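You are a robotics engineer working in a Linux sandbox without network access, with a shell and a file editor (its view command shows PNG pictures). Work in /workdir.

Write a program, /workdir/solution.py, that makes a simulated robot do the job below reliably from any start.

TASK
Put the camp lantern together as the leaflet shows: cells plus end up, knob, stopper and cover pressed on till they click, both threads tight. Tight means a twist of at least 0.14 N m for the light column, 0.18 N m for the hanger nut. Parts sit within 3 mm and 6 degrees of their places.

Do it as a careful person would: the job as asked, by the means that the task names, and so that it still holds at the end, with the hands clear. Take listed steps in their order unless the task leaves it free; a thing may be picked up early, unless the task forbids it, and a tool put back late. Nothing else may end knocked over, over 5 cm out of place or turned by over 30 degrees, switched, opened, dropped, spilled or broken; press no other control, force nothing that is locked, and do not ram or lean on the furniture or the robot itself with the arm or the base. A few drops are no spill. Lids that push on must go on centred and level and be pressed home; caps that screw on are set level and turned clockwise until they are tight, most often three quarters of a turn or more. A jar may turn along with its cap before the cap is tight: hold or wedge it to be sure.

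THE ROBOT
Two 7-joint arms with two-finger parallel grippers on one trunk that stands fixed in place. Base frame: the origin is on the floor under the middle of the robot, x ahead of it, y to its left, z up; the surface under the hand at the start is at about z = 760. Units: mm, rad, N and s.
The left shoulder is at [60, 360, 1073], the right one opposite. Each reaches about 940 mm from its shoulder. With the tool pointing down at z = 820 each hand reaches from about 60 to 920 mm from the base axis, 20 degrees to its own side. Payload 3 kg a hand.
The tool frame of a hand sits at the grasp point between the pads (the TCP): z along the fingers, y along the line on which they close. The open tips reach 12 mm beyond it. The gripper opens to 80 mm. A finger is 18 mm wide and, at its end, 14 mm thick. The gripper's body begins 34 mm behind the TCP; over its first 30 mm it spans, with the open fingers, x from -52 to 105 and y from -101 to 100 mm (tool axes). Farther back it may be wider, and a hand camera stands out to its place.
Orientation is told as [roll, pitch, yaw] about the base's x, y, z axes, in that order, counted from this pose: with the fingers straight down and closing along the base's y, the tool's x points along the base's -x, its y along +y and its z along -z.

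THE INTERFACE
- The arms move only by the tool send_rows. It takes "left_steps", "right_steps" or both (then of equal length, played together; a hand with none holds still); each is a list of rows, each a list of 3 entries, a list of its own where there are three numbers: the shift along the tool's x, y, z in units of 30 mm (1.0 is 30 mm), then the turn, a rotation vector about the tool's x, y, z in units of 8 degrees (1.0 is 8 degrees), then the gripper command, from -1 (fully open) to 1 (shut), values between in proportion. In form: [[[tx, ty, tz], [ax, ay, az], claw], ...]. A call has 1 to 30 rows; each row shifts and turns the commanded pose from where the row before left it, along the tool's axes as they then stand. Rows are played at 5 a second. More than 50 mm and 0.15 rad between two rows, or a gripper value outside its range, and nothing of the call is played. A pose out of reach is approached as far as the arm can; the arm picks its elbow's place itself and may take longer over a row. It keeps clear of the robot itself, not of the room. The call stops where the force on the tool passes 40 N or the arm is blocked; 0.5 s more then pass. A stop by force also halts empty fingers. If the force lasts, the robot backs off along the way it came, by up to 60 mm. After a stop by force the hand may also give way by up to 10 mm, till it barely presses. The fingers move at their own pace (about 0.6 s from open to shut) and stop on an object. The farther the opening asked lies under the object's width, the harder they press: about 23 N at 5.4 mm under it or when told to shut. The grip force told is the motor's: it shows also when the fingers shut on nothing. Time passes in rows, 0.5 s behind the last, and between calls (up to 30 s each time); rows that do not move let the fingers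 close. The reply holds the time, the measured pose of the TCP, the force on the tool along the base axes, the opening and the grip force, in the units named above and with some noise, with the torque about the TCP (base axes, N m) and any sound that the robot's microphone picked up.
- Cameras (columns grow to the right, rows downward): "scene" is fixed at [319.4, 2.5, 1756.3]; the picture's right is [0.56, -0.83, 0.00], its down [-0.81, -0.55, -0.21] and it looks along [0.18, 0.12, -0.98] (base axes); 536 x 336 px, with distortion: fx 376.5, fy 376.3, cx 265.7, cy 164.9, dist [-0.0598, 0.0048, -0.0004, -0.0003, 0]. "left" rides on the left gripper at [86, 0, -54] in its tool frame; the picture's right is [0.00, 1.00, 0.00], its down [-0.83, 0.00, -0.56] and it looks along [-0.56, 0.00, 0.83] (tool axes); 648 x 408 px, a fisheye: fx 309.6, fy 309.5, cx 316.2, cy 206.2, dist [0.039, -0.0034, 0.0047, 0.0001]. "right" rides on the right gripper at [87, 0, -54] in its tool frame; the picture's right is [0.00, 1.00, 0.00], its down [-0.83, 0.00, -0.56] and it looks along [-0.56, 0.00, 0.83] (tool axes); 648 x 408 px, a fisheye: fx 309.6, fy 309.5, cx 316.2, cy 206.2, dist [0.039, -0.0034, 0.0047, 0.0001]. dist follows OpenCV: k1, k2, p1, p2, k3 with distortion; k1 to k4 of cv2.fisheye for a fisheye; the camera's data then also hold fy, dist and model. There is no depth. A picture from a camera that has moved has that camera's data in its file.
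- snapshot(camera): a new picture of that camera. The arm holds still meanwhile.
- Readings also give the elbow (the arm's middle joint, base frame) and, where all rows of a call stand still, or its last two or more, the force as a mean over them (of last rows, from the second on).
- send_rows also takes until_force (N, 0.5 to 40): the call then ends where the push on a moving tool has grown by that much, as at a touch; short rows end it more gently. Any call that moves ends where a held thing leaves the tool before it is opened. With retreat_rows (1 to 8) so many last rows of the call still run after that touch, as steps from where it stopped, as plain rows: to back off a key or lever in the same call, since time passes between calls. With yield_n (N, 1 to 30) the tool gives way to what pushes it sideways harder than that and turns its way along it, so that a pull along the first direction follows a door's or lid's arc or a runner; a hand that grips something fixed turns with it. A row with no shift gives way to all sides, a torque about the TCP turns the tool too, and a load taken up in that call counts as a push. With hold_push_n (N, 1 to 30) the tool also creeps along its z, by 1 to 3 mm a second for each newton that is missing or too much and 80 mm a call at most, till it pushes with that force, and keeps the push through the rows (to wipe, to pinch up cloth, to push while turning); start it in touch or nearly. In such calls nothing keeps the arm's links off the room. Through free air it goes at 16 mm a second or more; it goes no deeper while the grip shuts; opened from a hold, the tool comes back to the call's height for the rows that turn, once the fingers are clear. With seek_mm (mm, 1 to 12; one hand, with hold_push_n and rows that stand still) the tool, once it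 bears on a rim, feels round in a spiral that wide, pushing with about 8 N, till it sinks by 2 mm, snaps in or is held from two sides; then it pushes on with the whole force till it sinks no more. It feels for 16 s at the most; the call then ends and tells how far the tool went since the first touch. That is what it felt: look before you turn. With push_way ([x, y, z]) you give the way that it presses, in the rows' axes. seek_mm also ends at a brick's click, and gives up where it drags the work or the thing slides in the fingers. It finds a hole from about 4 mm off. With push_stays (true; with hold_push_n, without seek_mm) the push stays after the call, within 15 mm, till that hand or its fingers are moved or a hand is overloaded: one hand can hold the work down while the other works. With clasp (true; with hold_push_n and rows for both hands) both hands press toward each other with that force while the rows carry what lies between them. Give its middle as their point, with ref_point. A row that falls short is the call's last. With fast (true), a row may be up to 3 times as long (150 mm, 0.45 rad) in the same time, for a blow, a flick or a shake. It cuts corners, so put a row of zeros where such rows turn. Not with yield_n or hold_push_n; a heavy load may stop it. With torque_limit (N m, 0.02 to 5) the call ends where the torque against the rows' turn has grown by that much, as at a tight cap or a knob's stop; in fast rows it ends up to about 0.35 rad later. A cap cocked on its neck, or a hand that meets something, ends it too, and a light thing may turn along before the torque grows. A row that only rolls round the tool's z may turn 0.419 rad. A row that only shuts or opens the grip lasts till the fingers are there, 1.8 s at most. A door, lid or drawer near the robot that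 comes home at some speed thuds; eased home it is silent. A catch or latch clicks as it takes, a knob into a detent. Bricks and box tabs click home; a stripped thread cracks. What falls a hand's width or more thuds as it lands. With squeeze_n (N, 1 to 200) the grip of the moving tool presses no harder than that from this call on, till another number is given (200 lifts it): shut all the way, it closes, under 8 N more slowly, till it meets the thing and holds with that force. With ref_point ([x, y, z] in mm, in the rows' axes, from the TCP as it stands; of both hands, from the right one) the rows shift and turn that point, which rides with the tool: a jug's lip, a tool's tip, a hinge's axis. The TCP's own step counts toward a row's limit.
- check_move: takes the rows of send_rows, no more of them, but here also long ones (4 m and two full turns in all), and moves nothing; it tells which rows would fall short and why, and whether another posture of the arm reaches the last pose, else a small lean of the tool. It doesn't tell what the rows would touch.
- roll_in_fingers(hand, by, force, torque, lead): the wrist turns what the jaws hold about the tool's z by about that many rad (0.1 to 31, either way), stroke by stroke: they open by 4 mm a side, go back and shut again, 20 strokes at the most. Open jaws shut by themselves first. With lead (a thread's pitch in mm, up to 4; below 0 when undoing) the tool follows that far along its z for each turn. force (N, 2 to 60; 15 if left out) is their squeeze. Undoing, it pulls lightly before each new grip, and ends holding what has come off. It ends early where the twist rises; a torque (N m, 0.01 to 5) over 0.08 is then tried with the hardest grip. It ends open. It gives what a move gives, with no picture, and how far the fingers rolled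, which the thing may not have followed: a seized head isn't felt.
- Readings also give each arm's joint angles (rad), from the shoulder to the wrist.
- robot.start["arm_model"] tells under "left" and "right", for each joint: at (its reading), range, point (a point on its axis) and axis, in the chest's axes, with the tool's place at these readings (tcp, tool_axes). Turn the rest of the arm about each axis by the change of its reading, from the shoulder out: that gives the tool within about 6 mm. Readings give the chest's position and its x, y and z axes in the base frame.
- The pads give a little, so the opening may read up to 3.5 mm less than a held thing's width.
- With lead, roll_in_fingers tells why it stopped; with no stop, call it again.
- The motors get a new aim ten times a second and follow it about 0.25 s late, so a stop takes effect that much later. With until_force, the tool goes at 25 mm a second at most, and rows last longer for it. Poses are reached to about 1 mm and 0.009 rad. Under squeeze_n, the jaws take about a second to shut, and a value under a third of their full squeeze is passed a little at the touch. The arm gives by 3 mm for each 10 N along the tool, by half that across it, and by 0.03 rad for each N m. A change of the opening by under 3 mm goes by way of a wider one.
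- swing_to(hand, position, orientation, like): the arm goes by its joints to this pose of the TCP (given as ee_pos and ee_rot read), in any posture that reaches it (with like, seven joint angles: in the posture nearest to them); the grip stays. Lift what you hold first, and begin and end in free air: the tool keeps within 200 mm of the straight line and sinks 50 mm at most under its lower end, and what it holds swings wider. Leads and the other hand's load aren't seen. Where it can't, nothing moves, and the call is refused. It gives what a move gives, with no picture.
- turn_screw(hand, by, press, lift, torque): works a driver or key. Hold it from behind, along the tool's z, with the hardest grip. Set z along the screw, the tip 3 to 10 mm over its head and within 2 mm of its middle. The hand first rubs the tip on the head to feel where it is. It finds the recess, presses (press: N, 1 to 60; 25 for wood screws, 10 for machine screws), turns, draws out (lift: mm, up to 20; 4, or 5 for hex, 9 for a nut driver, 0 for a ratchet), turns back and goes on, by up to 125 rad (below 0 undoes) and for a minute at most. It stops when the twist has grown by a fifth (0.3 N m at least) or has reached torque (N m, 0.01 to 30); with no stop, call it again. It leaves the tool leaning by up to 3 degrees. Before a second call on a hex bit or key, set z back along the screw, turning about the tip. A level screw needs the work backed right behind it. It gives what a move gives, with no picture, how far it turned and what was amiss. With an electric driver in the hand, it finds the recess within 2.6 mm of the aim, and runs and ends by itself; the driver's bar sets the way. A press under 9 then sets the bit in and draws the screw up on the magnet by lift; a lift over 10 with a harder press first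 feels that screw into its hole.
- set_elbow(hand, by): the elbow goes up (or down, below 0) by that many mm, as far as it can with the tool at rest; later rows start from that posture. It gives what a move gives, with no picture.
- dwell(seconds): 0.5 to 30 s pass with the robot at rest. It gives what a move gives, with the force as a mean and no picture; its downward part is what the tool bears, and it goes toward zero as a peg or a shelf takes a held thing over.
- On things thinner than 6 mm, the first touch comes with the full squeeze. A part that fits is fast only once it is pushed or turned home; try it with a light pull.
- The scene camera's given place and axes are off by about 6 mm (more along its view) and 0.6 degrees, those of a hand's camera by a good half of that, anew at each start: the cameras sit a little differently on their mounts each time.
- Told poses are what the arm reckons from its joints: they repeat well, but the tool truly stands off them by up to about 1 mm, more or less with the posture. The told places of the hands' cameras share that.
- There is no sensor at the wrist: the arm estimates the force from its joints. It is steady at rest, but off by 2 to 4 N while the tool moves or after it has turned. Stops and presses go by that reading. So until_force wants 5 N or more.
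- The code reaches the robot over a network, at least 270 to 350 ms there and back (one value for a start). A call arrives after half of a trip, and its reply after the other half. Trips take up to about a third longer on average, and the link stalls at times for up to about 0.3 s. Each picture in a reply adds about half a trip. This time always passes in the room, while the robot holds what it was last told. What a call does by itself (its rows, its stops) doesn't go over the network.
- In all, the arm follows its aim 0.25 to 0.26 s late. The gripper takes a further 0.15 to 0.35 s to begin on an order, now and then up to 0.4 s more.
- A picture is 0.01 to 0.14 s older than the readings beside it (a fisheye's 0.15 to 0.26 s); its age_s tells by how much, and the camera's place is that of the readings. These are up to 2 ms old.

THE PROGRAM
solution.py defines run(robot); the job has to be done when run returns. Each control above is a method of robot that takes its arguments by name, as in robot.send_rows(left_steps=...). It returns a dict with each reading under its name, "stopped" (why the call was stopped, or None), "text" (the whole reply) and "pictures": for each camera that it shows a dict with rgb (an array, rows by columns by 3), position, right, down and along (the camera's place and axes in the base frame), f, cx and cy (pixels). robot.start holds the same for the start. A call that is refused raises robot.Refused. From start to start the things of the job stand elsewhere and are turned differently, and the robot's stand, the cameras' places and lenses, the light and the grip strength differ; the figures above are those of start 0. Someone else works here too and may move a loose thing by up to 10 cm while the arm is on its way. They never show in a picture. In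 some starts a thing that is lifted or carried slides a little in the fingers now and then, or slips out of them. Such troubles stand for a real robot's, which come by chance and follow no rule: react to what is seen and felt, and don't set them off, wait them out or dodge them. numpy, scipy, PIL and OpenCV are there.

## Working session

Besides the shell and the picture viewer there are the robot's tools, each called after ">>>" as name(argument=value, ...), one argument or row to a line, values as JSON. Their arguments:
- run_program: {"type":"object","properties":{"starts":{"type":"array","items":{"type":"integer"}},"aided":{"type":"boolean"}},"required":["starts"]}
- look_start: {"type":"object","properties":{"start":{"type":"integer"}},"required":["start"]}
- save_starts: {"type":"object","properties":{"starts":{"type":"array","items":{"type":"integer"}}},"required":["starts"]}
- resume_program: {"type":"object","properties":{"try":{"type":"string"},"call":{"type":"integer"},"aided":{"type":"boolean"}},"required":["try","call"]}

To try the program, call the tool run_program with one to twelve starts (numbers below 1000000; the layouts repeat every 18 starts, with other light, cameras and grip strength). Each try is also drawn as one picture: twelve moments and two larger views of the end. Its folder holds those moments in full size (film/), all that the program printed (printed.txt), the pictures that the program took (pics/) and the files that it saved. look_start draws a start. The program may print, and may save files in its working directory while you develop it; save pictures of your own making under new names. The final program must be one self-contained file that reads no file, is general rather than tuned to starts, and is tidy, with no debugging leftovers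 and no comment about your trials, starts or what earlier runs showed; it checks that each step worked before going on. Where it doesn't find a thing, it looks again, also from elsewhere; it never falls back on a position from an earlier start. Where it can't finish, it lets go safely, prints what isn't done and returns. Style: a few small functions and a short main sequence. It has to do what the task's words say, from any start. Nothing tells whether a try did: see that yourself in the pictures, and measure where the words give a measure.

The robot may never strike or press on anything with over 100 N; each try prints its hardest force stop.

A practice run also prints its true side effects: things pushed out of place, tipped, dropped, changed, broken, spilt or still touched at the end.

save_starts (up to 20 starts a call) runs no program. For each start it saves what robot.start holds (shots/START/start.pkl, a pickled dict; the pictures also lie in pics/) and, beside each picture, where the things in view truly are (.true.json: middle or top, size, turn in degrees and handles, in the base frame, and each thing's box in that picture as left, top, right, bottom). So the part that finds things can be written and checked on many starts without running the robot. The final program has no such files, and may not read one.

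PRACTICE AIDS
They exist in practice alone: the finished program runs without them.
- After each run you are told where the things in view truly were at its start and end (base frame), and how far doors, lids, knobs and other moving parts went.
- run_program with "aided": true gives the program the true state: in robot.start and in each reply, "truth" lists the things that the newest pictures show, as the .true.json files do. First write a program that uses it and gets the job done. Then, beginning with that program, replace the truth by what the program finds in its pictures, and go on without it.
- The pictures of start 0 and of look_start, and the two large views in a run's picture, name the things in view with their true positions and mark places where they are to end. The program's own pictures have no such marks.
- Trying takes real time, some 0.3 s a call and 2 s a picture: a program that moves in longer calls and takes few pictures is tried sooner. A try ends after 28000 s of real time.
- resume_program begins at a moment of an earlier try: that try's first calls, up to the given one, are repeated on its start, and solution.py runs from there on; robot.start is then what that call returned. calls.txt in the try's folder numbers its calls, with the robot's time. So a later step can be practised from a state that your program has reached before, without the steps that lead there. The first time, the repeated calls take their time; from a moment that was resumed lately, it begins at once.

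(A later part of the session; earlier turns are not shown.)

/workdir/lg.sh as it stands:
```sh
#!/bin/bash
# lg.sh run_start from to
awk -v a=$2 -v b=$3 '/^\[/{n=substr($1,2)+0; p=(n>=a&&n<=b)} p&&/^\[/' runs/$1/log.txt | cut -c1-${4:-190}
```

>>> run_program(
  starts=[110,108,109,112,116,117,119,120,122,124,141,118],
  aided=true,
)

```text
start 110: the program ran to its end; ended at 1397 s after 761 calls; force stops 0; side effects: none; picture: runs/057_start110/film.png
truly, at the start (base frame, mm): lantern base middle [775.0, -32.0, 785.0], turned 88.0 degrees; purple cell middle [772.0, 234.0, 799.0], turned 72.0 degrees; purple cell middle [792.0, 159.0, 799.0], turned -90.0 degrees; purple cell middle [792.0, 121.0, 799.0], turned -90.0 degrees; purple cell middle [734.0, -133.0, 799.0], turned -5.0 degrees; frosted globe middle [551.0, -45.0, 803.0], turned -4.0 degrees; guard rod middle [792.0, -183.0, 808.0], turned -90.0 degrees; guard rod middle [792.0, -221.0, 808.0], turned -90.0 degrees; guard rod middle [792.0, -259.0, 808.0], turned -90.0 degrees; guard rod middle [792.0, -297.0, 808.0], turned -90.0 degrees; lantern roof middle [675.0, -307.0, 778.0], turned 99.0 degrees; dimmer knob middle [723.0, -216.0, 774.0], turned -46.0 degrees; port stopper middle [543.0, -119.0, 776.0], turned -107.0 degrees; battery cover middle [672.0, 229.0, 802.0], turned 92.0 degrees; light column middle [686.0, 101.0, 813.0], turned 22.0 degrees; hanger nut middle [553.0, -245.0, 783.0], turned 178.0 degrees
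truly, at the end (base frame, mm): lantern base middle [699.0, -33.0, 785.0], turned 64.0 degrees; frosted globe middle [685.0, -27.0, 891.0], turned -23.0 degrees; guard rod middle [700.0, -70.0, 885.0], turned -79.0 degrees; guard rod middle [641.0, -41.0, 885.0], turned -175.0 degrees; guard rod middle [670.0, 18.0, 885.0], turned 139.0 degrees; lantern roof middle [685.0, -27.0, 933.0], turned -117.0 degrees; dimmer knob middle [732.0, -73.0, 796.0], turned -86.0 degrees; battery cover middle [685.0, -26.0, 832.0], turned -116.0 degrees; hanger nut middle [685.0, -26.0, 962.0], turned 125.0 degrees
[506 905s] Trouble: the rod has left the fingers.
[607 1104s] Trouble: the roof has left the fingers.
[761 1397s] The lantern is put together.

start 108: the program ran to its end; ended at 1266 s after 680 calls; force stops 0; side effects: none; picture: runs/057_start108/film.png
truly, at the start (base frame, mm): lantern base middle [544.0, 52.0, 785.0], turned 82.0 degrees; purple cell middle [591.0, 382.0, 799.0], turned 165.0 degrees; purple cell middle [552.0, 357.0, 799.0], turned 157.0 degrees; purple cell middle [592.0, 271.0, 799.0], turned -90.0 degrees; purple cell middle [608.0, 153.0, 799.0], turned 41.0 degrees; frosted globe middle [329.0, -90.0, 803.0], turned -124.0 degrees; guard rod middle [592.0, -33.0, 808.0], turned -90.0 degrees; guard rod middle [592.0, -71.0, 808.0], turned -90.0 degrees; guard rod middle [592.0, -109.0, 808.0], turned -90.0 degrees; guard rod middle [592.0, -147.0, 808.0], turned -90.0 degrees; lantern roof middle [446.0, -85.0, 778.0], turned 85.0 degrees; dimmer knob middle [310.0, -158.0, 768.0], turned -175.0 degrees; port stopper middle [387.0, 134.0, 776.0], turned -153.0 degrees; battery cover middle [439.0, 353.0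, 802.0], turned 149.0 degrees; light column middle [432.0, 53.0, 813.0], turned -177.0 degrees; hanger nut middle [377.0, 80.0, 783.0], turned -66.0 degrees
truly, at the end (base frame, mm): lantern base middle [540.0, 49.0, 785.0], turned 76.0 degrees; frosted globe middle [525.0, 53.0, 891.0], turned -124.0 degrees; guard rod middle [502.0, 93.0, 885.0], turned -61.0 degrees; guard rod middle [485.0, 30.0, 885.0], turned 45.0 degrees; guard rod middle [565.0, 76.0, 885.0], turned 120.0 degrees; guard rod middle [548.0, 13.0, 885.0], turned -45.0 degrees; lantern roof middle [525.0, 53.0, 933.0], turned 164.0 degrees; dimmer knob middle [581.0, 16.0, 796.0], turned 110.0 degrees; port stopper middle [591.0, 59.0, 792.0], turned 75.0 degrees; battery cover middle [525.0, 53.0, 832.0], turned 75.0 degrees; hanger nut middle [525.0, 53.0, 962.0], turned 180.0 degrees; vernier calliper middle [568.0, 552.0, 763.0], turned -90.0 degrees; calliper slide middle [580.0, 599.0, 764.0], slid to -0.0 (shut 0.0, open 100.0); screw test block middle [630.0, -500.0, 770.0], turned -84.0 degrees
truly, parts that move: calliper slide slides from 0 (shut) to 100 (open) mm: -0 at the start, -0 to -0 on the way, -0 at the end
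[145 306s] Trouble: the cell has left the fingers.
[680 1266s] The lantern is put together.

start 109: the program ran to its end; ended at 1240 s after 528 calls; force stops 0; side effects: none; picture: runs/057_start109/film.png
truly, at the start (base frame, mm): lantern base middle [691.0, 59.0, 785.0], turned 117.0 degrees; purple cell middle [692.0, 347.0, 799.0], turned -90.0 degrees; purple cell middle [692.0, 309.0, 799.0], turned -90.0 degrees; purple cell middle [692.0, 271.0, 799.0], turned -90.0 degrees; purple cell middle [760.0, 161.0, 793.0], turned -78.0 degrees; frosted globe middle [603.0, 209.0, 803.0], turned -120.0 degrees; guard rod middle [692.0, -33.0, 808.0], turned -90.0 degrees; guard rod middle [692.0, -71.0, 808.0], turned -90.0 degrees; guard rod middle [692.0, -109.0, 808.0], turned -90.0 degrees; guard rod middle [692.0, -147.0, 808.0], turned -90.0 degrees; lantern roof middle [543.0, 89.0, 778.0], turned -69.0 degrees; dimmer knob middle [538.0, -201.0, 774.0], turned -105.0 degrees; port stopper middle [458.0, -37.0, 776.0], turned 62.0 degrees; battery cover middle [578.0, 377.0, 802.0], turned 42.0 degrees; light column middle [405.0, 119.0, 807.0], turned 42.0 degrees; hanger nut middle [452.0, 65.0, 783.0], turned 12.0 degrees
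truly, at the end (base frame, mm): lantern base middle [691.0, 59.0, 785.0], turned 117.0 degrees; purple cell middle [705.0, 43.0, 805.0], turned 104.0 degrees; purple cell middle [668.0, 24.0, 805.0], turned -48.0 degrees; purple cell middle [649.0, 61.0, 805.0], turned -123.0 degrees; purple cell middle [686.0, 81.0, 805.0], turned -111.0 degrees; frosted globe middle [603.0, 209.0, 803.0], turned -120.0 degrees; guard rod middle [692.0, -33.0, 808.0], turned -90.0 degrees; guard rod middle [692.0, -71.0, 808.0], turned -90.0 degrees; guard rod middle [692.0, -109.0, 808.0], turned -90.0 degrees; guard rod middle [692.0, -147.0, 808.0], turned -90.0 degrees; lantern roof middle [543.0, 89.0, 778.0], turned -69.0 degrees; dimmer knob middle [743.0, 62.0, 796.0], turned 77.0 degrees; port stopper middle [723.0, 101.0, 792.0], turned 117.0 degrees; battery cover middle [612.0, 428.0, 801.0], turned 19.0 degrees; light column middle [405.0, 119.0, 807.0], turned 42.0 degrees; hanger nut middle [452.0, 65.0, 783.0], turned 12.0 degrees
[233 437s] Trouble: the cover has left the fingers.
[342 735s] Trouble: the cover is not where it was seen.
[410 931s] Trouble: there is no way to fit the cover.
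[446 1025s] Trouble: there is no way to fit the cover.
[482 1119s] Trouble: there is no way to fit the cover.
[518 1212s] Trouble: there is no way to fit the cover.
[528 1240s] Not done: put in the cover, put in the column, put in the globe, put in the rod, put in the rod, put in the rod, put in the rod, put in the roof, put in the nut

start 112: the program ran to its end; ended at 1264 s after 702 calls; force stops 0; side effects: none; picture: runs/057_start112/film.png
truly, at the start (base frame, mm): lantern base middle [695.0, 100.0, 785.0], turned 85.0 degrees; purple cell middle [701.0, 387.0, 799.0], turned -92.0 degrees; purple cell middle [700.0, 349.0, 799.0], turned -92.0 degrees; purple cell middle [699.0, 311.0, 799.0], turned -92.0 degrees; purple cell middle [697.0, 273.0, 799.0], turned -92.0 degrees; frosted globe middle [446.0, 276.0, 803.0], turned -163.0 degrees; guard rod middle [689.0, 8.0, 808.0], turned -92.0 degrees; guard rod middle [687.0, -30.0, 808.0], turned -92.0 degrees; guard rod middle [686.0, -68.0, 808.0], turned -92.0 degrees; guard rod middle [685.0, -106.0, 808.0], turned -92.0 degrees; lantern roof middle [611.0, -99.0, 778.0], turned 174.0 degrees; dimmer knob middle [461.0, 191.0, 774.0], turned -149.0 degrees; port stopper middle [435.0, -45.0, 776.0], turned -52.0 degrees; battery cover middle [506.0, 415.0, 802.0], turned -140.0 degrees; light column middle [536.0, 173.0, 813.0], turned -60.0 degrees; hanger nut middle [527.0, -156.0, 783.0], turned -76.0 degrees
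truly, at the end (base frame, mm): lantern base middle [692.0, 100.0, 785.0], turned 83.0 degrees; frosted globe middle [676.0, 102.0, 891.0], turned -7.0 degrees; guard rod middle [649.0, 139.0, 885.0], turned -100.0 degrees; guard rod middle [639.0, 74.0, 885.0], turned 38.0 degrees; guard rod middle [705.0, 64.0, 885.0], turned 170.0 degrees; lantern roof middle [676.0, 102.0, 933.0], turned 80.0 degrees; dimmer knob middle [736.0, 72.0, 796.0], turned 83.0 degrees; battery cover middle [677.0, 102.0, 832.0], turned 82.0 degrees; hanger nut middle [677.0, 102.0, 962.0], turned -174.0 degrees
[362 636s] Trouble: the globe has left the fingers.
[549 982s] Trouble: the roof is not where it was seen.
[702 1264s] The lantern is put together.

start 116: the program ran to its end; ended at 1377 s after 696 calls; force stops 0; side effects: none; picture: runs/057_start116/film.png
truly, at the start (base frame, mm): lantern base middle [574.0, 15.0, 785.0], turned 6.0 degrees; purple cell middle [546.0, 313.0, 799.0], turned -88.0 degrees; purple cell middle [592.0, 259.0, 799.0], turned -90.0 degrees; purple cell middle [592.0, 221.0, 799.0], turned -90.0 degrees; purple cell middle [597.0, 151.0, 799.0], turned 83.0 degrees; frosted globe middle [522.0, 152.0, 803.0], turned -38.0 degrees; guard rod middle [592.0, -83.0, 808.0], turned -90.0 degrees; guard rod middle [592.0, -121.0, 808.0], turned -90.0 degrees; guard rod middle [592.0, -159.0, 808.0], turned -90.0 degrees; guard rod middle [592.0, -197.0, 808.0], turned -90.0 degrees; lantern roof middle [476.0, -124.0, 778.0], turned -104.0 degrees; dimmer knob middle [335.0, -81.0, 774.0], turned 172.0 degrees; port stopper middle [448.0, -28.0, 776.0], turned 110.0 degrees; battery cover middle [430.0, 288.0, 802.0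], turned 127.0 degrees; light column middle [476.0, 61.0, 813.0], turned 171.0 degrees; hanger nut middle [409.0, -257.0, 783.0], turned 47.0 degrees
truly, at the end (base frame, mm): lantern base middle [570.0, 17.0, 785.0], turned -3.0 degrees; frosted globe middle [571.0, 33.0, 891.0], turned -115.0 degrees; guard rod middle [539.0, 67.0, 885.0], turned -14.0 degrees; guard rod middle [605.0, 65.0, 885.0], turned -124.0 degrees; guard rod middle [603.0, -1.0, 885.0], turned 33.0 degrees; guard rod middle [537.0, 1.0, 885.0], turned -123.0 degrees; lantern roof middle [592.0, 181.0, 794.0], turned 80.0 degrees; dimmer knob middle [546.0, -29.0, 796.0], turned 80.0 degrees; port stopper middle [590.0, -31.0, 792.0], turned 178.0 degrees; battery cover middle [571.0, 33.0, 832.0], turned -92.0 degrees; light column middle [571.0, 33.0, 907.0], turned -177.0 degrees; hanger nut middle [409.0, -257.0, 783.0], turned 47.0 degrees; calliper slide middle [581.0, 549.0, 764.0], slid to -0.0 (shut 0.0, open 100.0); vernier calliper middle [569.0, 502.0, 763.0], turned -90.0 degrees; screw test block middle [630.0, -550.0, 770.0], turned -84.0 degrees
truly, parts that move: calliper slide slides from 0 (shut) to 100 (open) mm: -0 at the start, -0 to -0 on the way, -0 at the end
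[230 421s] Trouble: the cover has left the fingers.
[543 984s] Trouble: the roof has left the fingers.
[578 1076s] Trouble: there is no way to fit the roof.
[614 1168s] Trouble: there is no way to fit the roof.
[650 1264s] Trouble: there is no way to fit the roof.
[688 1361s] Trouble: there is no way to fit the roof.
[696 1377s] Not done: put in the roof, put in the nut

start 117: the program ran to its end; ended at 1820 s after 781 calls; force stops 0; side effects: lantern column on the floor; picture: runs/057_start117/film.png
truly, at the start (base frame, mm): lantern base middle [697.0, -29.0, 785.0], turned -37.0 degrees; purple cell middle [692.0, 247.0, 799.0], turned -90.0 degrees; purple cell middle [692.0, 209.0, 799.0], turned -90.0 degrees; purple cell middle [692.0, 171.0, 799.0], turned -90.0 degrees; purple cell middle [692.0, 133.0, 799.0], turned -90.0 degrees; frosted globe middle [591.0, 166.0, 803.0], turned -99.0 degrees; guard rod middle [692.0, -133.0, 808.0], turned -90.0 degrees; guard rod middle [692.0, -171.0, 808.0], turned -90.0 degrees; guard rod middle [692.0, -209.0, 808.0], turned -90.0 degrees; guard rod middle [692.0, -247.0, 808.0], turned -90.0 degrees; lantern roof middle [462.0, -237.0, 778.0], turned -116.0 degrees; dimmer knob middle [571.0, -124.0, 774.0], turned 160.0 degrees; port stopper middle [432.0, -134.0, 776.0], turned -141.0 degrees; battery cover middle [482.0, 260.0, 802.0], turned 152.0 degrees; light column middle [492.0, -94.0, 813.0], turned 132.0 degrees; hanger nut middle [571.0, -304.0, 783.0], turned 75.0 degrees
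truly, at the end (base frame, mm): lantern base middle [697.0, -29.0, 785.0], turned -37.0 degrees; frosted globe middle [591.0, 166.0, 803.0], turned -99.0 degrees; guard rod middle [692.0, -133.0, 808.0], turned -90.0 degrees; guard rod middle [692.0, -171.0, 808.0], turned -90.0 degrees; guard rod middle [692.0, -209.0, 808.0], turned -90.0 degrees; guard rod middle [692.0, -247.0, 808.0], turned -90.0 degrees; lantern roof middle [462.0, -237.0, 778.0], turned -116.0 degrees; dimmer knob middle [651.0, -53.0, 796.0], turned -173.0 degrees; port stopper middle [686.0, -80.0, 792.0], turned 143.0 degrees; battery cover middle [706.0, -17.0, 832.0], turned 143.0 degrees; light column middle [290.0, 6.0, 11.0], turned 63.0 degrees; hanger nut middle [571.0, -304.0, 783.0], turned 75.0 degrees
[237 453s] Trouble: the cell has left the fingers.
[330 666s] Trouble: the cell is not where it was seen.
[532 1117s] Trouble: no column is in sight.
[613 1320s] Trouble: no column is in sight.
[694 1554s] Trouble: no column is in sight.
[773 1777s] Trouble: no column is in sight.
[781 1820s] Not done: put in the column, put in the globe, put in the rod, put in the rod, put in the rod, put in the rod, put in the roof, put in the nut

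start 119: the program ran to its end; ended at 1175 s after 670 calls; force stops 0; side effects: none; picture: runs/057_start119/film.png
truly, at the start (base frame, mm): lantern base middle [737.0, 59.0, 785.0], turned -66.0 degrees; purple cell middle [742.0, 297.0, 799.0], turned -90.0 degrees; purple cell middle [742.0, 259.0, 799.0], turned -90.0 degrees; purple cell middle [742.0, 221.0, 799.0], turned -90.0 degrees; purple cell middle [742.0, 183.0, 799.0], turned -90.0 degrees; frosted globe middle [519.0, -55.0, 803.0], turned 150.0 degrees; guard rod middle [742.0, -83.0, 808.0], turned -90.0 degrees; guard rod middle [742.0, -121.0, 808.0], turned -90.0 degrees; guard rod middle [742.0, -159.0, 808.0], turned -90.0 degrees; guard rod middle [742.0, -197.0, 808.0], turned -90.0 degrees; lantern roof middle [665.0, -233.0, 778.0], turned 173.0 degrees; dimmer knob middle [614.0, -30.0, 774.0], turned -101.0 degrees; port stopper middle [540.0, 70.0, 776.0], turned -134.0 degrees; battery cover middle [539.0, 332.0, 802.0], turned -125.0 degrees; light column middle [635.0, 335.0, 813.0], turned 107.0 degrees; hanger nut middle [548.0, -213.0, 783.0], turned -113.0 degrees
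truly, at the end (base frame, mm): lantern base middle [701.0, 72.0, 785.0], turned -64.0 degrees; frosted globe middle [715.0, 78.0, 891.0], turned -143.0 degrees; guard rod middle [759.0, 63.0, 885.0], turned -64.0 degrees; guard rod middle [730.0, 123.0, 885.0], turned -168.0 degrees; guard rod middle [700.0, 34.0, 885.0], turned -94.0 degrees; guard rod middle [671.0, 94.0, 885.0], turned 130.0 degrees; lantern roof middle [715.0, 79.0, 933.0], turned -65.0 degrees; dimmer knob middle [649.0, 70.0, 796.0], turned 135.0 degrees; port stopper middle [668.0, 31.0, 792.0], turned 116.0 degrees; battery cover middle [715.0, 79.0, 832.0], turned -154.0 degrees; hanger nut middle [715.0, 79.0, 962.0], turned -11.0 degrees
[279 489s] Trouble: the column has left the fingers.
[670 1175s] The lantern is put together.

start 120: the program ran to its end; ended at 2642 s after 1098 calls; force stops 0; side effects: lantern column is still touched; picture: runs/057_start120/film.png
truly, at the start (base frame, mm): lantern base middle [824.0, -59.0, 785.0], turned -5.0 degrees; purple cell middle [759.0, 223.0, 799.0], turned -30.0 degrees; purple cell middle [792.0, 159.0, 799.0], turned -90.0 degrees; purple cell middle [792.0, 121.0, 799.0], turned -90.0 degrees; purple cell middle [792.0, 83.0, 799.0], turned -90.0 degrees; frosted globe middle [538.0, -95.0, 803.0], turned -71.0 degrees; guard rod middle [792.0, -183.0, 808.0], turned -90.0 degrees; guard rod middle [792.0, -221.0, 808.0], turned -90.0 degrees; guard rod middle [792.0, -259.0, 808.0], turned -90.0 degrees; guard rod middle [792.0, -297.0, 808.0], turned -90.0 degrees; lantern roof middle [684.0, -218.0, 778.0], turned -143.0 degrees; dimmer knob middle [546.0, -218.0, 774.0], turned 162.0 degrees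; port stopper middle [505.0, -34.0, 770.0], turned -147.0 degrees; battery cover middle [560.0, 211.0, 802.0], turned 163.0 degrees; light column middle [506.0, 36.0, 807.0], turned -38.0 degrees; hanger nut middle [698.0, -362.0, 783.0], turned -21.0 degrees
truly, at the end (base frame, mm): lantern base middle [722.0, -55.0, 785.0], turned -34.0 degrees; frosted globe middle [538.0, -95.0, 803.0], turned -71.0 degrees; guard rod middle [792.0, -183.0, 808.0], turned -90.0 degrees; guard rod middle [792.0, -221.0, 808.0], turned -90.0 degrees; guard rod middle [792.0, -259.0, 808.0], turned -90.0 degrees; guard rod middle [792.0, -297.0, 808.0], turned -90.0 degrees; lantern roof middle [684.0, -218.0, 778.0], turned -143.0 degrees; dimmer knob middle [678.0, -81.0, 796.0], turned 176.0 degrees; port stopper middle [714.0, -106.0, 792.0], turned 145.0 degrees; battery cover middle [739.0, -31.0, 835.0], turned 56.0 degrees; light column middle [743.0, -24.0, 910.0], turned 144.0 degrees; hanger nut middle [698.0, -362.0, 783.0], turned -21.0 degrees; beige kit board middle [682.0, -50.0, 771.0], turned -90.0 degrees; pry bar cover plate middle [891.0, -38.0, 768.0], turned -92.0 degrees; flat bit middle [891.0, -39.0, 766.0], turned -92.0 degrees; socket-end screw middle [893.0, 11.0, 767.0], turned -92.0 degrees
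[65 166s] Trouble: the lantern is not where it was seen.
[215 452s] Trouble: the cell has left the fingers.
[459 891s] Trouble: the column is not in its place.
[565 1184s] Trouble: the lantern is not where it was seen.
[672 1474s] Trouble: the hand met something on its way to the cover.
[777 1765s] Trouble: the lantern is not where it was seen.
[884 2058s] Trouble: the hand met something on its way to the cover.
[991 2352s] Trouble: the hand met something on its way to the cover.
[1098 2642s] Trouble: the hand met something on its way to the cover.
given up

start 122: the program ran to its end; ended at 1474 s after 761 calls; force stops 0; side effects: none; picture: runs/057_start122/film.png
truly, at the start (base frame, mm): lantern base middle [632.0, -7.0, 785.0], turned 79.0 degrees; purple cell middle [657.0, 287.0, 799.0], turned -92.0 degrees; purple cell middle [656.0, 249.0, 799.0], turned -92.0 degrees; purple cell middle [655.0, 211.0, 799.0], turned -92.0 degrees; purple cell middle [645.0, 115.0, 799.0], turned 137.0 degrees; frosted globe middle [434.0, -257.0, 803.0], turned -15.0 degrees; guard rod middle [646.0, -93.0, 808.0], turned -92.0 degrees; guard rod middle [645.0, -131.0, 808.0], turned -92.0 degrees; guard rod middle [643.0, -169.0, 808.0], turned -92.0 degrees; guard rod middle [642.0, -207.0, 808.0], turned -92.0 degrees; lantern roof middle [538.0, -182.0, 778.0], turned -92.0 degrees; dimmer knob middle [514.0, -264.0, 774.0], turned -148.0 degrees; port stopper middle [514.0, 98.0, 776.0], turned 113.0 degrees; battery cover middle [507.0, 325.0, 802.0], turned -35.0 degrees; light column middle [447.0, 26.0, 813.0], turned 129.0 degrees; hanger nut middle [454.0, -125.0, 783.0], turned -47.0 degrees
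truly, at the end (base frame, mm): lantern base middle [591.0, -7.0, 785.0], turned 56.0 degrees; frosted globe middle [578.0, 2.0, 891.0], turned 14.0 degrees; guard rod middle [569.0, 47.0, 885.0], turned -67.0 degrees; guard rod middle [532.0, -7.0, 885.0], turned -141.0 degrees; guard rod middle [586.0, -44.0, 885.0], turned -111.0 degrees; lantern roof middle [578.0, 1.0, 933.0], turned -36.0 degrees; dimmer knob middle [618.0, -52.0, 796.0], turned 43.0 degrees; port stopper middle [643.0, -15.0, 792.0], turned -123.0 degrees; battery cover middle [578.0, 2.0, 832.0], turned 145.0 degrees; hanger nut middle [578.0, 2.0, 962.0], turned 174.0 degrees; calliper slide middle [630.0, 549.0, 764.0], slid to -0.0 (shut 0.0, open 100.0)
truly, parts that move: calliper slide slides from 0 (shut) to 100 (open) mm: -0 at the start, -0 to -0 on the way, -0 at the end
[248 469s] Trouble: the cover has left the fingers.
[411 782s] Trouble: the globe has left the fingers.
[511 1000s] Trouble: the rod has left the fingers.
[761 1474s] The lantern is put together.

start 124: the program ran to its end; ended at 1221 s after 691 calls; force stops 0; side effects: none; picture: runs/057_start124/film.png
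truly, at the start (base frame, mm): lantern base middle [636.0, 0.0, 785.0], turned -90.0 degrees; purple cell middle [692.0, 247.0, 799.0], turned -90.0 degrees; purple cell middle [692.0, 209.0, 799.0], turned -90.0 degrees; purple cell middle [692.0, 171.0, 799.0], turned -90.0 degrees; purple cell middle [639.0, 90.0, 799.0], turned -50.0 degrees; frosted globe middle [545.0, -107.0, 803.0], turned -172.0 degrees; guard rod middle [692.0, -133.0, 808.0], turned -90.0 degrees; guard rod middle [692.0, -171.0, 808.0], turned -90.0 degrees; guard rod middle [692.0, -209.0, 808.0], turned -90.0 degrees; guard rod middle [692.0, -247.0, 808.0], turned -90.0 degrees; lantern roof middle [587.0, -225.0, 778.0], turned -90.0 degrees; dimmer knob middle [596.0, 138.0, 774.0], turned 6.0 degrees; port stopper middle [414.0, -210.0, 770.0], turned 20.0 degrees; battery cover middle [562.0, 325.0, 802.0], turned -36.0 degrees; light column middle [407.0, 58.0, 807.0], turned 97.0 degrees; hanger nut middle [582.0, -304.0, 783.0], turned 118.0 degrees
truly, at the end (base frame, mm): lantern base middle [634.0, -3.0, 785.0], turned -96.0 degrees; frosted globe middle [649.0, -4.0, 891.0], turned 10.0 degrees; guard rod middle [679.0, -41.0, 885.0], turned -51.0 degrees; guard rod middle [613.0, -33.0, 885.0], turned -66.0 degrees; guard rod middle [621.0, 32.0, 885.0], turned 114.0 degrees; lantern roof middle [650.0, -5.0, 933.0], turned -100.0 degrees; dimmer knob middle [590.0, 24.0, 796.0], turned 1.0 degrees; port stopper middle [585.0, -20.0, 792.0], turned 83.0 degrees; battery cover middle [650.0, -4.0, 832.0], turned -97.0 degrees; light column middle [650.0, -4.0, 908.0], turned -74.0 degrees; hanger nut middle [650.0, -4.0, 962.0], turned 141.0 degrees
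[505 892s] Trouble: the roof has left the fingers.
[691 1221s] The lantern is put together.

start 141: the program ran to its end; ended at 1170 s after 672 calls; force stops 0; side effects: none; picture: runs/057_start141/film.png
truly, at the start (base frame, mm): lantern base middle [633.0, 17.0, 785.0], turned 76.0 degrees; purple cell middle [615.0, 326.0, 799.0], turned -113.0 degrees; purple cell middle [642.0, 259.0, 799.0], turned -90.0 degrees; purple cell middle [642.0, 221.0, 799.0], turned -90.0 degrees; purple cell middle [724.0, 102.0, 776.0], turned -40.0 degrees; frosted globe middle [497.0, -88.0, 803.0], turned -95.0 degrees; guard rod middle [642.0, -83.0, 808.0], turned -90.0 degrees; guard rod middle [642.0, -121.0, 808.0], turned -90.0 degrees; guard rod middle [642.0, -159.0, 808.0], turned -90.0 degrees; guard rod middle [642.0, -197.0, 808.0], turned -90.0 degrees; lantern roof middle [508.0, -273.0, 778.0], turned -126.0 degrees; dimmer knob middle [441.0, -177.0, 774.0], turned -39.0 degrees; port stopper middle [400.0, -15.0, 776.0], turned 58.0 degrees; battery cover middle [418.0, 321.0, 802.0], turned 137.0 degrees; light column middle [415.0, 93.0, 813.0], turned -149.0 degrees; hanger nut middle [355.0, -164.0, 777.0], turned -62.0 degrees
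truly, at the end (base frame, mm): lantern base middle [581.0, 14.0, 785.0], turned 34.0 degrees; frosted globe middle [571.0, 27.0, 891.0], turned -110.0 degrees; guard rod middle [582.0, 73.0, 885.0], turned -85.0 degrees; guard rod middle [618.0, 18.0, 885.0], turned 79.0 degrees; guard rod middle [526.0, 36.0, 885.0], turned 153.0 degrees; guard rod middle [563.0, -19.0, 885.0], turned -131.0 degrees; lantern roof middle [572.0, 27.0, 933.0], turned -149.0 degrees; dimmer knob middle [589.0, -38.0, 796.0], turned 71.0 degrees; port stopper middle [626.0, -13.0, 792.0], turned -146.0 degrees; battery cover middle [572.0, 27.0, 832.0], turned 33.0 degrees; light column middle [572.0, 27.0, 908.0], turned 93.0 degrees; hanger nut middle [572.0, 27.0, 962.0], turned 120.0 degrees
[672 1170s] The lantern is put together.

start 118: the program ran to its end; ended at 1382 s after 804 calls; force stops 0; side effects: none; picture: runs/057_start118/film.png
truly, at the start (base frame, mm): lantern base middle [691.0, -4.0, 785.0], turned -91.0 degrees; purple cell middle [746.0, 282.0, 799.0], turned -179.0 degrees; purple cell middle [751.0, 204.0, 799.0], turned -91.0 degrees; purple cell middle [750.0, 166.0, 799.0], turned -91.0 degrees; purple cell middle [693.0, 74.0, 799.0], turned -111.0 degrees; frosted globe middle [457.0, -131.0, 801.0], turned 162.0 degrees; guard rod middle [745.0, -138.0, 808.0], turned -91.0 degrees; guard rod middle [745.0, -176.0, 808.0], turned -91.0 degrees; guard rod middle [744.0, -214.0, 808.0], turned -91.0 degrees; guard rod middle [743.0, -252.0, 808.0], turned -91.0 degrees; lantern roof middle [646.0, -285.0, 778.0], turned 140.0 degrees; dimmer knob middle [529.0, 8.0, 774.0], turned 87.0 degrees; port stopper middle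 [537.0, -72.0, 776.0], turned -179.0 degrees; battery cover middle [587.0, 247.0, 802.0], turned -41.0 degrees; light column middle [633.0, -163.0, 813.0], turned -37.0 degrees; hanger nut middle [550.0, -176.0, 783.0], turned 28.0 degrees
truly, at the end (base frame, mm): lantern base middle [691.0, -1.0, 785.0], turned -94.0 degrees; frosted globe middle [707.0, -2.0, 891.0], turned 176.0 degrees; guard rod middle [671.0, -32.0, 885.0], turned -125.0 degrees; guard rod middle [677.0, 34.0, 885.0], turned 144.0 degrees; guard rod middle [737.0, -37.0, 885.0], turned -50.0 degrees; lantern roof middle [707.0, -2.0, 933.0], turned -97.0 degrees; dimmer knob middle [645.0, 24.0, 796.0], turned 79.0 degrees; port stopper middle [642.0, -20.0, 792.0], turned -94.0 degrees; battery cover middle [707.0, -2.0, 832.0], turned -95.0 degrees; hanger nut middle [707.0, -2.0, 962.0], turned 156.0 degrees
[646 1105s] Trouble: the nut is not where it was seen.
[804 1382s] The lantern is put together.
```

```bash
cd /workdir; ./lg.sh 057_start117 225 540 200 | cut -c1-200 | grep -v "^       " | head -90
```

```text
[230 438s]   measure cell [691.7 208.9 765.9] y0.0 l0.0 moved [ 0.4 -0.  -0.1 -0.  -0.  -0. ] ev 0.17 | err [-0.3 -0.1 -0.6] yaw -90.0 tilt 0
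[233 444s]   feel 9 free short [-0.4  0.1  0. ] F [-0.4  2.2  0.3]
[236 451s] FORCED DROP cell row 9 of 18 [704.6  27.1 861.2] y-80.5 l0.3
[237 453s] Trouble: the cell has left the fingers.
[266 507s] stock True 31s cpu
[273 554s]   measure cell [713.9  80.7 774.9] y130.1 l90.4 moved [-0.  -0.1  0.1  0.1  0.1  0. ] ev 0.16 | err [-0.2  0.8 -0.3] yaw -140.0 tilt 90
[273 554s]   confirm cell True
[273 554s] === step 5 cell: column [610.4  63.5 766. ] y-0.2 l0.0 left tilt 0 -> [444.8 -21.8 766. ] y0.0 l0.0 cost 23.0 (6s)
[279 570s]   measure column [610.6  63.7 765.9] y-0.2 l0.0 moved [ 0.2  0.2 -0.1 -0.  -0.   0. ] ev 0.22 | err [-0.4 -0.3 -0.4] yaw 135.0 tilt 0
[282 577s]   feel 9 free short [0.6 0.9 1.1] F [ 0.6 -1.5 -1.7]
[287 584s]   hold column tip moved [-1.1 -0.4 -0.3] turn [ 0.4 -1.   0. ] sup 0.59 w 19.2 | err [ 0.1 -0.1 -0. ] yaw 135.0 tilt 1
[289 589s]   feel 5 TOUCH short [-0.  -0.2  4. ] F [-0.9 -0.1  1.9]
[295 596s]   measure column [443.3 -22.1 765.9] y0.4 l0.0 moved [-1.5 -0.1 -0.1  0.  -0.   0. ] ev 0.23 | err [ 0.3 -0.1 -0.3] yaw 136.0 tilt 0
[295 596s] === step 5 cell: cell [713.9  80.7 774.9] y130.1 l90.4 left tilt 120 -> [ 499.2 -101.2  774.9] y0.0 l90.0 cost 15.3 (3s)
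[304 614s]   measure cell [714.   80.9 774.9] y129.8 l90.7 moved [ 0.   0.2 -0.1  0.3  0.3  0. ] ev 0.21 | err [-0.2  0.9 -0.5] yaw -140.0 tilt 90
[307 622s]   feel 9 free short [ 0.6 -1.   0. ] F [-0.6  1.1 -2. ]
[312 631s]   hold cell tip moved [-0.   0.1  0. ] turn [-0. -0.  0.] sup 0.38 w 17.5 | err [-0.5 -0.3  0.1] yaw -91.0 tilt 89
[314 635s]   feel 5 TOUCH short [-0.3  0.3  4.3] F [ 0.8  0.9 -0.8]
[315 637s]    HEARD thud
[320 642s]   measure cell [ 499.2 -101.2  775.9] y179.9 l90.9 moved [-0.7 -0.2  0.3  0.2  0.9  0. ] ev 0.22 | err [-0.3 -0.2  0.4] yaw -90.0 tilt 90
[320 642s] === step 5 cell: cell [ 499.2 -101.2  775.9] y179.9 l90.9 right tilt 48 -> [ 531.8 -101.2  766. ] y135.0 l0.0 cost 7.5 (1s)
[330 666s] Trouble: the cell is not where it was seen.
[361 728s] stock True 49s cpu
[368 774s]   measure cell [577.3 -53.7 775.5] y-148.6 l90.5 moved [-0.   0.1 -0.   0.3  0.   0. ] ev 0.22 | err [-1.   0.3  0.2] yaw -59.0 tilt 90
[368 774s]   confirm cell True
[374 788s]   confirm column False
[399 834s] stock False 63s cpu
[424 906s] stock False 66s cpu
[424 906s] === step 5 cell: cell [577.4 -53.7 775.6] y-148.3 l90.6 right tilt 90 -> [436.2 -77.2 774.9] y0.0 l90.0 cost 11.5 (3s)
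[433 951s]   measure cell [577.6 -53.5 775.4] y-148.5 l90.4 moved [ 0.2  0.   0.3  0.2 -0.2  0. ] ev 0.22 | err [-0.7  0.4  0.2] yaw -59.0 tilt 90
[436 957s]   feel 9 free short [-0.6 -0.   1.5] F [-2.8 -1.   4.1]
[442 965s]   hold cell tip moved [-0.8  0.3  0. ] turn [-0.  -1.2 -0.1] sup 0.71 w 17.0 | err [0.9 0.4 0. ] yaw -90.0 tilt 89
[444 970s]   feel 5 TOUCH short [-0.4  0.6  4.3] F [-0.5  0.8  1. ]
[450 977s]   measure cell [434.6 -77.2 777.5] y180.0 l92.3 moved [-2.3 -0.5 -1.3  0.2  2.5  0. ] ev 0.25 | err [-0.9 -0.2  1.2] yaw -90.0 tilt 90
[450 977s] === step 5 cell: cell [434.6 -77.2 777.5] y180.0 l92.3 right tilt 48 -> [468.8 -75.8 766. ] y135.0 l0.0 cost 5.7 (0s)
[459 993s]   measure cell [434.6 -77.2 775.9] y-179.8 l90.9 moved [ 1.6  0.1  0.1 -0.1 -1.4 -0. ] ev 0.21 | err [-0.9 -0.1  0.4] yaw -90.0 tilt 90
[462 999s]   feel 9 free short [0.1 0.6 1.7] F [-2.5 -0.9  3.8]
[468 1010s]   hold cell tip moved [ 0.1 -0.9 -1.5] turn [ 0.4  0.9 -0.3] sup 0.71 w 17.5 | err [ 0.1 -0.2 -0.3] yaw 56.0 tilt 1
[470 1015s]   feel 5 TOUCH short [0.4 0.5 4.2] F [-0.1 -0.4  0.3]
[476 1022s]   measure cell [467.9 -74.  766.1] y135.1 l0.0 moved [ 1.7  0.1  0.1 -0.   0.  -0. ] ev 0.29 | err [-0.1  0.  -0.4] yaw 56.0 tilt 0
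[476 1022s] === step 5 cell: cell [467.9 -74.  766.1] y135.1 l0.0 right tilt 0 -> [710.1 -45.9 772. ] y172.5 l0.0 cost 0.7 (0s)
[482 1032s]   measure cell [467.5 -73.2 765.9] y135.1 l0.0 moved [ 0.8 -0.3 -0.2 -0.  -0.  -0. ] ev 0.28 | err [-0.5  0.8 -0.6] yaw 56.0 tilt 0
[485 1037s]   feel 9 free short [-0.1 -0.7 -0. ] F [ 0.   1.1 -0.7]
[490 1045s]   hold cell tip moved [0.5 0.4 0.1] turn [-0.1  0.4 -0. ] sup 0.82 w 17.8 | err [-0.3  1.  -0.4] yaw 93.0 tilt 0
[490 1045s]   track [706.1 -16.3 766.2] y-37.5 l0.0 moved [-0.2  0.   0.2 -0.  -0.   0.1] sup 0.80 | err [-0.6 -0.   0.2] yaw -37.0 tilt 0
[492 1050s]   feel 9 free short [-1.   0.7 -0.1] F [-1.1  0.9  1.3]
[494 1051s]   hold cell tip moved [-0.2 -0.1  0. ] turn [-0.1 -0.2  0. ] sup 0.76 w 17.8 | err [-0.8  1.2 -0.4] yaw 94.0 tilt 0
[494 1051s]   track [706.2 -16.4 766.5] y-37.5 l0.0 moved [ 0.1  0.   0.3 -0.  -0.  -0. ] sup 0.78 | err [-0.5 -0.1  0.5] yaw -37.0 tilt 0
[495 1054s]   lined [ 0.   0.1 35.4]
[496 1057s]   feel 5 TOUCH short [ 0.3 -0.1  0.7] F [ 0.3 -0.6  0.6]
[502 1064s]   track [706.4 -16.4 766.5] y-37.5 l0.0 moved [ 0.2  0.1 -0.1 -0.   0.  -0. ] sup 0.76 | err [-0.4 -0.1  0.5] yaw -37.0 tilt 0
[502 1064s]   inspect cell height -0.3 ev 0.20 sup 0.78 | err [-0.7  0.2 -0.3] yaw 93.0 tilt 0
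[502 1064s] === step 6 cover: cover [481.5 260.  766. ] y62.2 l0.0 left tilt 0 -> [706.4 -16.4 796.5] y52.5 l0.0 cost 1.2 (0s)
[509 1081s]   measure cover [481.8 259.9 765.8] y62.3 l0.0 moved [ 0.1 -0.4 -0.2  0.  -0.   0. ] ev 0.27 | err [-0.2 -0.1 -0.3] yaw 152.0 tilt 0
[512 1086s]   feel 9 free short [-0.6  0.5 -0.5] F [ 0.7 -1.1  0. ]
[517 1095s]   hold cover tip moved [-0.1  0.   0.1] turn [ 0.   0.  -0.2] sup 0.71 w 47.5 | err [-0.5  0.2  0.2] yaw 142.0 tilt 0
[517 1095s]   track [706.3 -16.7 765.7] y-37.0 l0.0 moved [ 0.1 -0.3 -0.8  0.  -0.   0.5] sup 0.68 | err [-0.3 -0.5 -0.3] yaw -37.0 tilt 0
[519 1100s]   feel 9 free short [0.6 0.9 0.4] F [ 0.2  0.5 -2.1]
[521 1101s]   hold cover tip moved [-0.1 -0.2  0. ] turn [ 0.  -0.   0.1] sup 0.69 w 47.5 | err [-0.4 -0.5 -0.5] yaw 143.0 tilt 0
[521 1101s]   track [706.2 -16.8 765.7] y-37.0 l0.0 moved [-0.  -0.1 -0.  -0.  -0.   0. ] sup 0.67 | err [-0.4 -0.6 -0.3] yaw -37.0 tilt 0
[523 1106s]   lined [-0.1  0.  10.9]
[524 1107s]   feel 5 free short [-0.2  0.   0.8] F [0.8 0.9 0.8]
[525 1108s]    HEARD snap
[526 1109s]   click True push 3.6
[532 1117s]   track [706.1 -16.8 765.6] y-37.0 l0.0 moved [-0.1 -0.1 -0.1  0.   0.  -0. ] sup 0.73 | err [-0.5 -0.6 -0.4] yaw -37.0 tilt 0
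[532 1117s]   inspect cover height 0.1 ev 0.30 sup 0.81 | err [ 0.1  0.2 -0.5] yaw 143.0 tilt 0
[532 1117s] Trouble: no column is in sight.
```

```bash
cd /workdir; ./lg.sh 057_start120 330 680 200 | cut -c1-220 | grep -v "^       " | head -90
```

```text
[332 673s]   track [723.1 -36.7 765.5] y-21.1 l0.1 moved [ 0.1  0.2 -0.4 -0.  -0.   0. ] sup 0.79 | err [-0.6  0.3 -0.5] yaw -21.0 tilt 0
[332 673s]   inspect cell height -0.3 ev 0.22 sup 0.87 | err [-0.8  0.1 -1.2] yaw -141.0 tilt 0
[332 673s] === step 6 cover: cover [559.1 211.4 766. ] y73.0 l0.0 left tilt 0 -> [723.1 -36.7 795.5] y-21.1 l0.1 cost 1.7 (0s)
[338 683s]   measure cover [559.2 211.3 765.8] y73.0 l0.0 moved [ 0.  -0.  -0.2 -0.  -0.  -0. ] ev 0.36 | err [-0.8  0.3 -0.3] yaw 163.0 tilt 0
[341 688s]   feel 9 free short [-0.1  0.  -0.2] F [0.3 2.3 2. ]
[346 697s]   hold cover tip moved [-1.  -0.6 -0.2] turn [ 0.1 -0.2 -0.2] sup 0.82 w 47.6 | err [-0.2  0.2  0.1] yaw 69.0 tilt 0
[346 697s]   track [723.  -36.6 765.3] y-20.9 l0.1 moved [-0.1  0.1 -0.2  0.   0.   0.2] sup 0.85 | err [-0.7  0.5 -0.7] yaw -21.0 tilt 0
[348 702s]   feel 9 free short [0.4 1.  0.9] F [ 0.  -0.2 -1.6]
[350 703s]   hold cover tip moved [-0.2 -0.  -0. ] turn [-0. -0.  0.] sup 0.81 w 47.6 | err [-0.7  0.3  0.2] yaw 69.0 tilt 0
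[350 703s]   track [723.  -36.9 765.5] y-21.1 l0.1 moved [ 0.  -0.2  0.2 -0.   0.  -0.2] sup 0.86 | err [-0.8  0.2 -0.4] yaw -21.0 tilt 0
[351 706s]   lined [ 0.2  0.2 11.2]
[352 707s]   feel 5 free short [0.7 0.1 1.1] F [ 0.8 -0.9 -1.1]
[354 709s]    HEARD snap
[355 710s]   click True push 4.3
[361 717s]   track [722.8 -36.8 766. ] y-21.1 l0.1 moved [-0.1 -0.   0.4 -0.   0.   0. ] sup 0.85 | err [-0.9  0.3 -0. ] yaw -21.0 tilt 0
[361 717s]   inspect cover height -0.0 ev 0.39 sup 0.93 | err [-1.2  0.3 -0.2] yaw 69.0 tilt 0
[361 717s] === step 7 column: column [505.   36.1 760. ] y-6.0 l0.0 right tilt 0 -> [722.8 -36.7 860.3] y-171.1 l0.1 cost 1.1 (0s)
[368 735s]   measure column [505.7  36.3 760.2] y-6.0 l0.0 moved [ 0.7  0.3  0.2  0.   0.  -0. ] ev 0.23 | err [-0.3  0.3 -0. ] yaw -38.0 tilt 0
[371 741s]   feel 9 free short [-0.   0.2 -0.2] F [-0.3  0.9 -0.9]
[376 752s]   hold column tip moved [-0.6 -0.9  0. ] turn [ 0.7 -0.7  0. ] sup 0.87 w 19.0 | err [0.4 0.7 0.3] yaw 157.0 tilt 1
[376 752s]   track [724.2 -36.5 766.9] y-21.1 l0.1 moved [ 1.2  0.7  0.9 -0.  -0.   0. ] sup 0.81 | err [0.4 0.5 0.9] yaw -21.0 tilt 0
[378 755s]   feel 9 free short [-0.8 -0.  -0.4] F [ 0.2 -0.3  0. ]
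[380 756s]   hold column tip moved [ 0.2 -0.4 -0.5] turn [0.2 0.  0. ] sup 0.86 w 19.0 | err [ 0.5 -0.2  0.6] yaw 157.0 tilt 0
[380 756s]   track [724.3 -36.5 767.2] y-21.1 l0.1 moved [ 0.1  0.1  0.3 -0.  -0.  -0. ] sup 0.81 | err [0.5 0.6 1.2] yaw -21.0 tilt 0
[382 761s]   lined [-0.1 -0.2 10.1]
[383 762s]   feel 5 TOUCH short [-0.2 -0.2 -0.4] F [-1.7 -1.1  0.2]
[389 769s]   track [724.1 -36.6 767. ] y-21.2 l0.1 moved [-0.1 -0.1 -0.2  0.  -0.  -0.1] sup 0.74 | err [0.3 0.5 1. ] yaw -21.0 tilt 0
[389 769s]   inspect column height 4.8 ev 0.28 sup 0.87 | err [0.1 0.6 0.8] yaw 157.0 tilt 0
[389 769s] === screw
[392 772s]   track [724.2 -36.5 767. ] y-21.1 l0.1 moved [ 0.   0.   0.  -0.   0.   0.1] sup 0.74 | err [0.4 0.5 1. ] yaw -21.0 tilt 0
[394 777s]   feel 9 free short [ 0.7 -0.1  0.1] F [-0.2  0.2 -1. ]
[398 784s]   lined [-0.7  0.6 -0.8]
[406 804s]    HEARD pop
[429 845s]   twist -0.020 wrist 19 N 0.0 push 2.2
[447 867s]   twist 0.163 wrist 29 N 21.5 push 2.9
[453 874s]   track [731.8 -40.3 767. ] y-34.0 l0.1 moved [  8.5  -0.8  -0.   -0.   -0.  -12.9] sup 0.26 | err [0.8 0.4 1. ] yaw -34.0 tilt 0
[456 881s]   track [731.7 -40.5 766.6] y-34.1 l0.1 moved [-0.  -0.2 -0.4 -0.  -0.  -0.1] sup 0.23 | err [0.7 0.3 0.6] yaw -34.0 tilt 0
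[459 891s] Trouble: the column is not in its place.
[488 941s] stock True 36s cpu
[495 988s]   confirm column False
[520 1030s] stock True 44s cpu
[527 1076s]   confirm column False
[554 1125s] stock True 58s cpu
[561 1170s]   confirm column False
[561 1170s] === press_home
[565 1184s] Trouble: the lantern is not where it was seen.
[594 1236s] stock True 27s cpu
[600 1275s]   confirm column False
[625 1317s] stock True 45s cpu
[634 1370s]   confirm column False
[659 1411s] stock True 61s cpu
[666 1457s]   confirm column False
[666 1457s] === press_home
[670 1471s]   track [730.1 -40.3 765.8] y56.0 l0.0 moved [-0.3 -0.  -0.2 -0.   0.   0.1] sup 0.74 | err [21.3  4.8 -0.2] yaw -34.0 tilt 0
[672 1474s]   feel 9 TOUCH short [-0.7 -2.5 48.2] F [-1.4  0.5  2.2]
[672 1474s] Trouble: the hand met something on its way to the cover.
```

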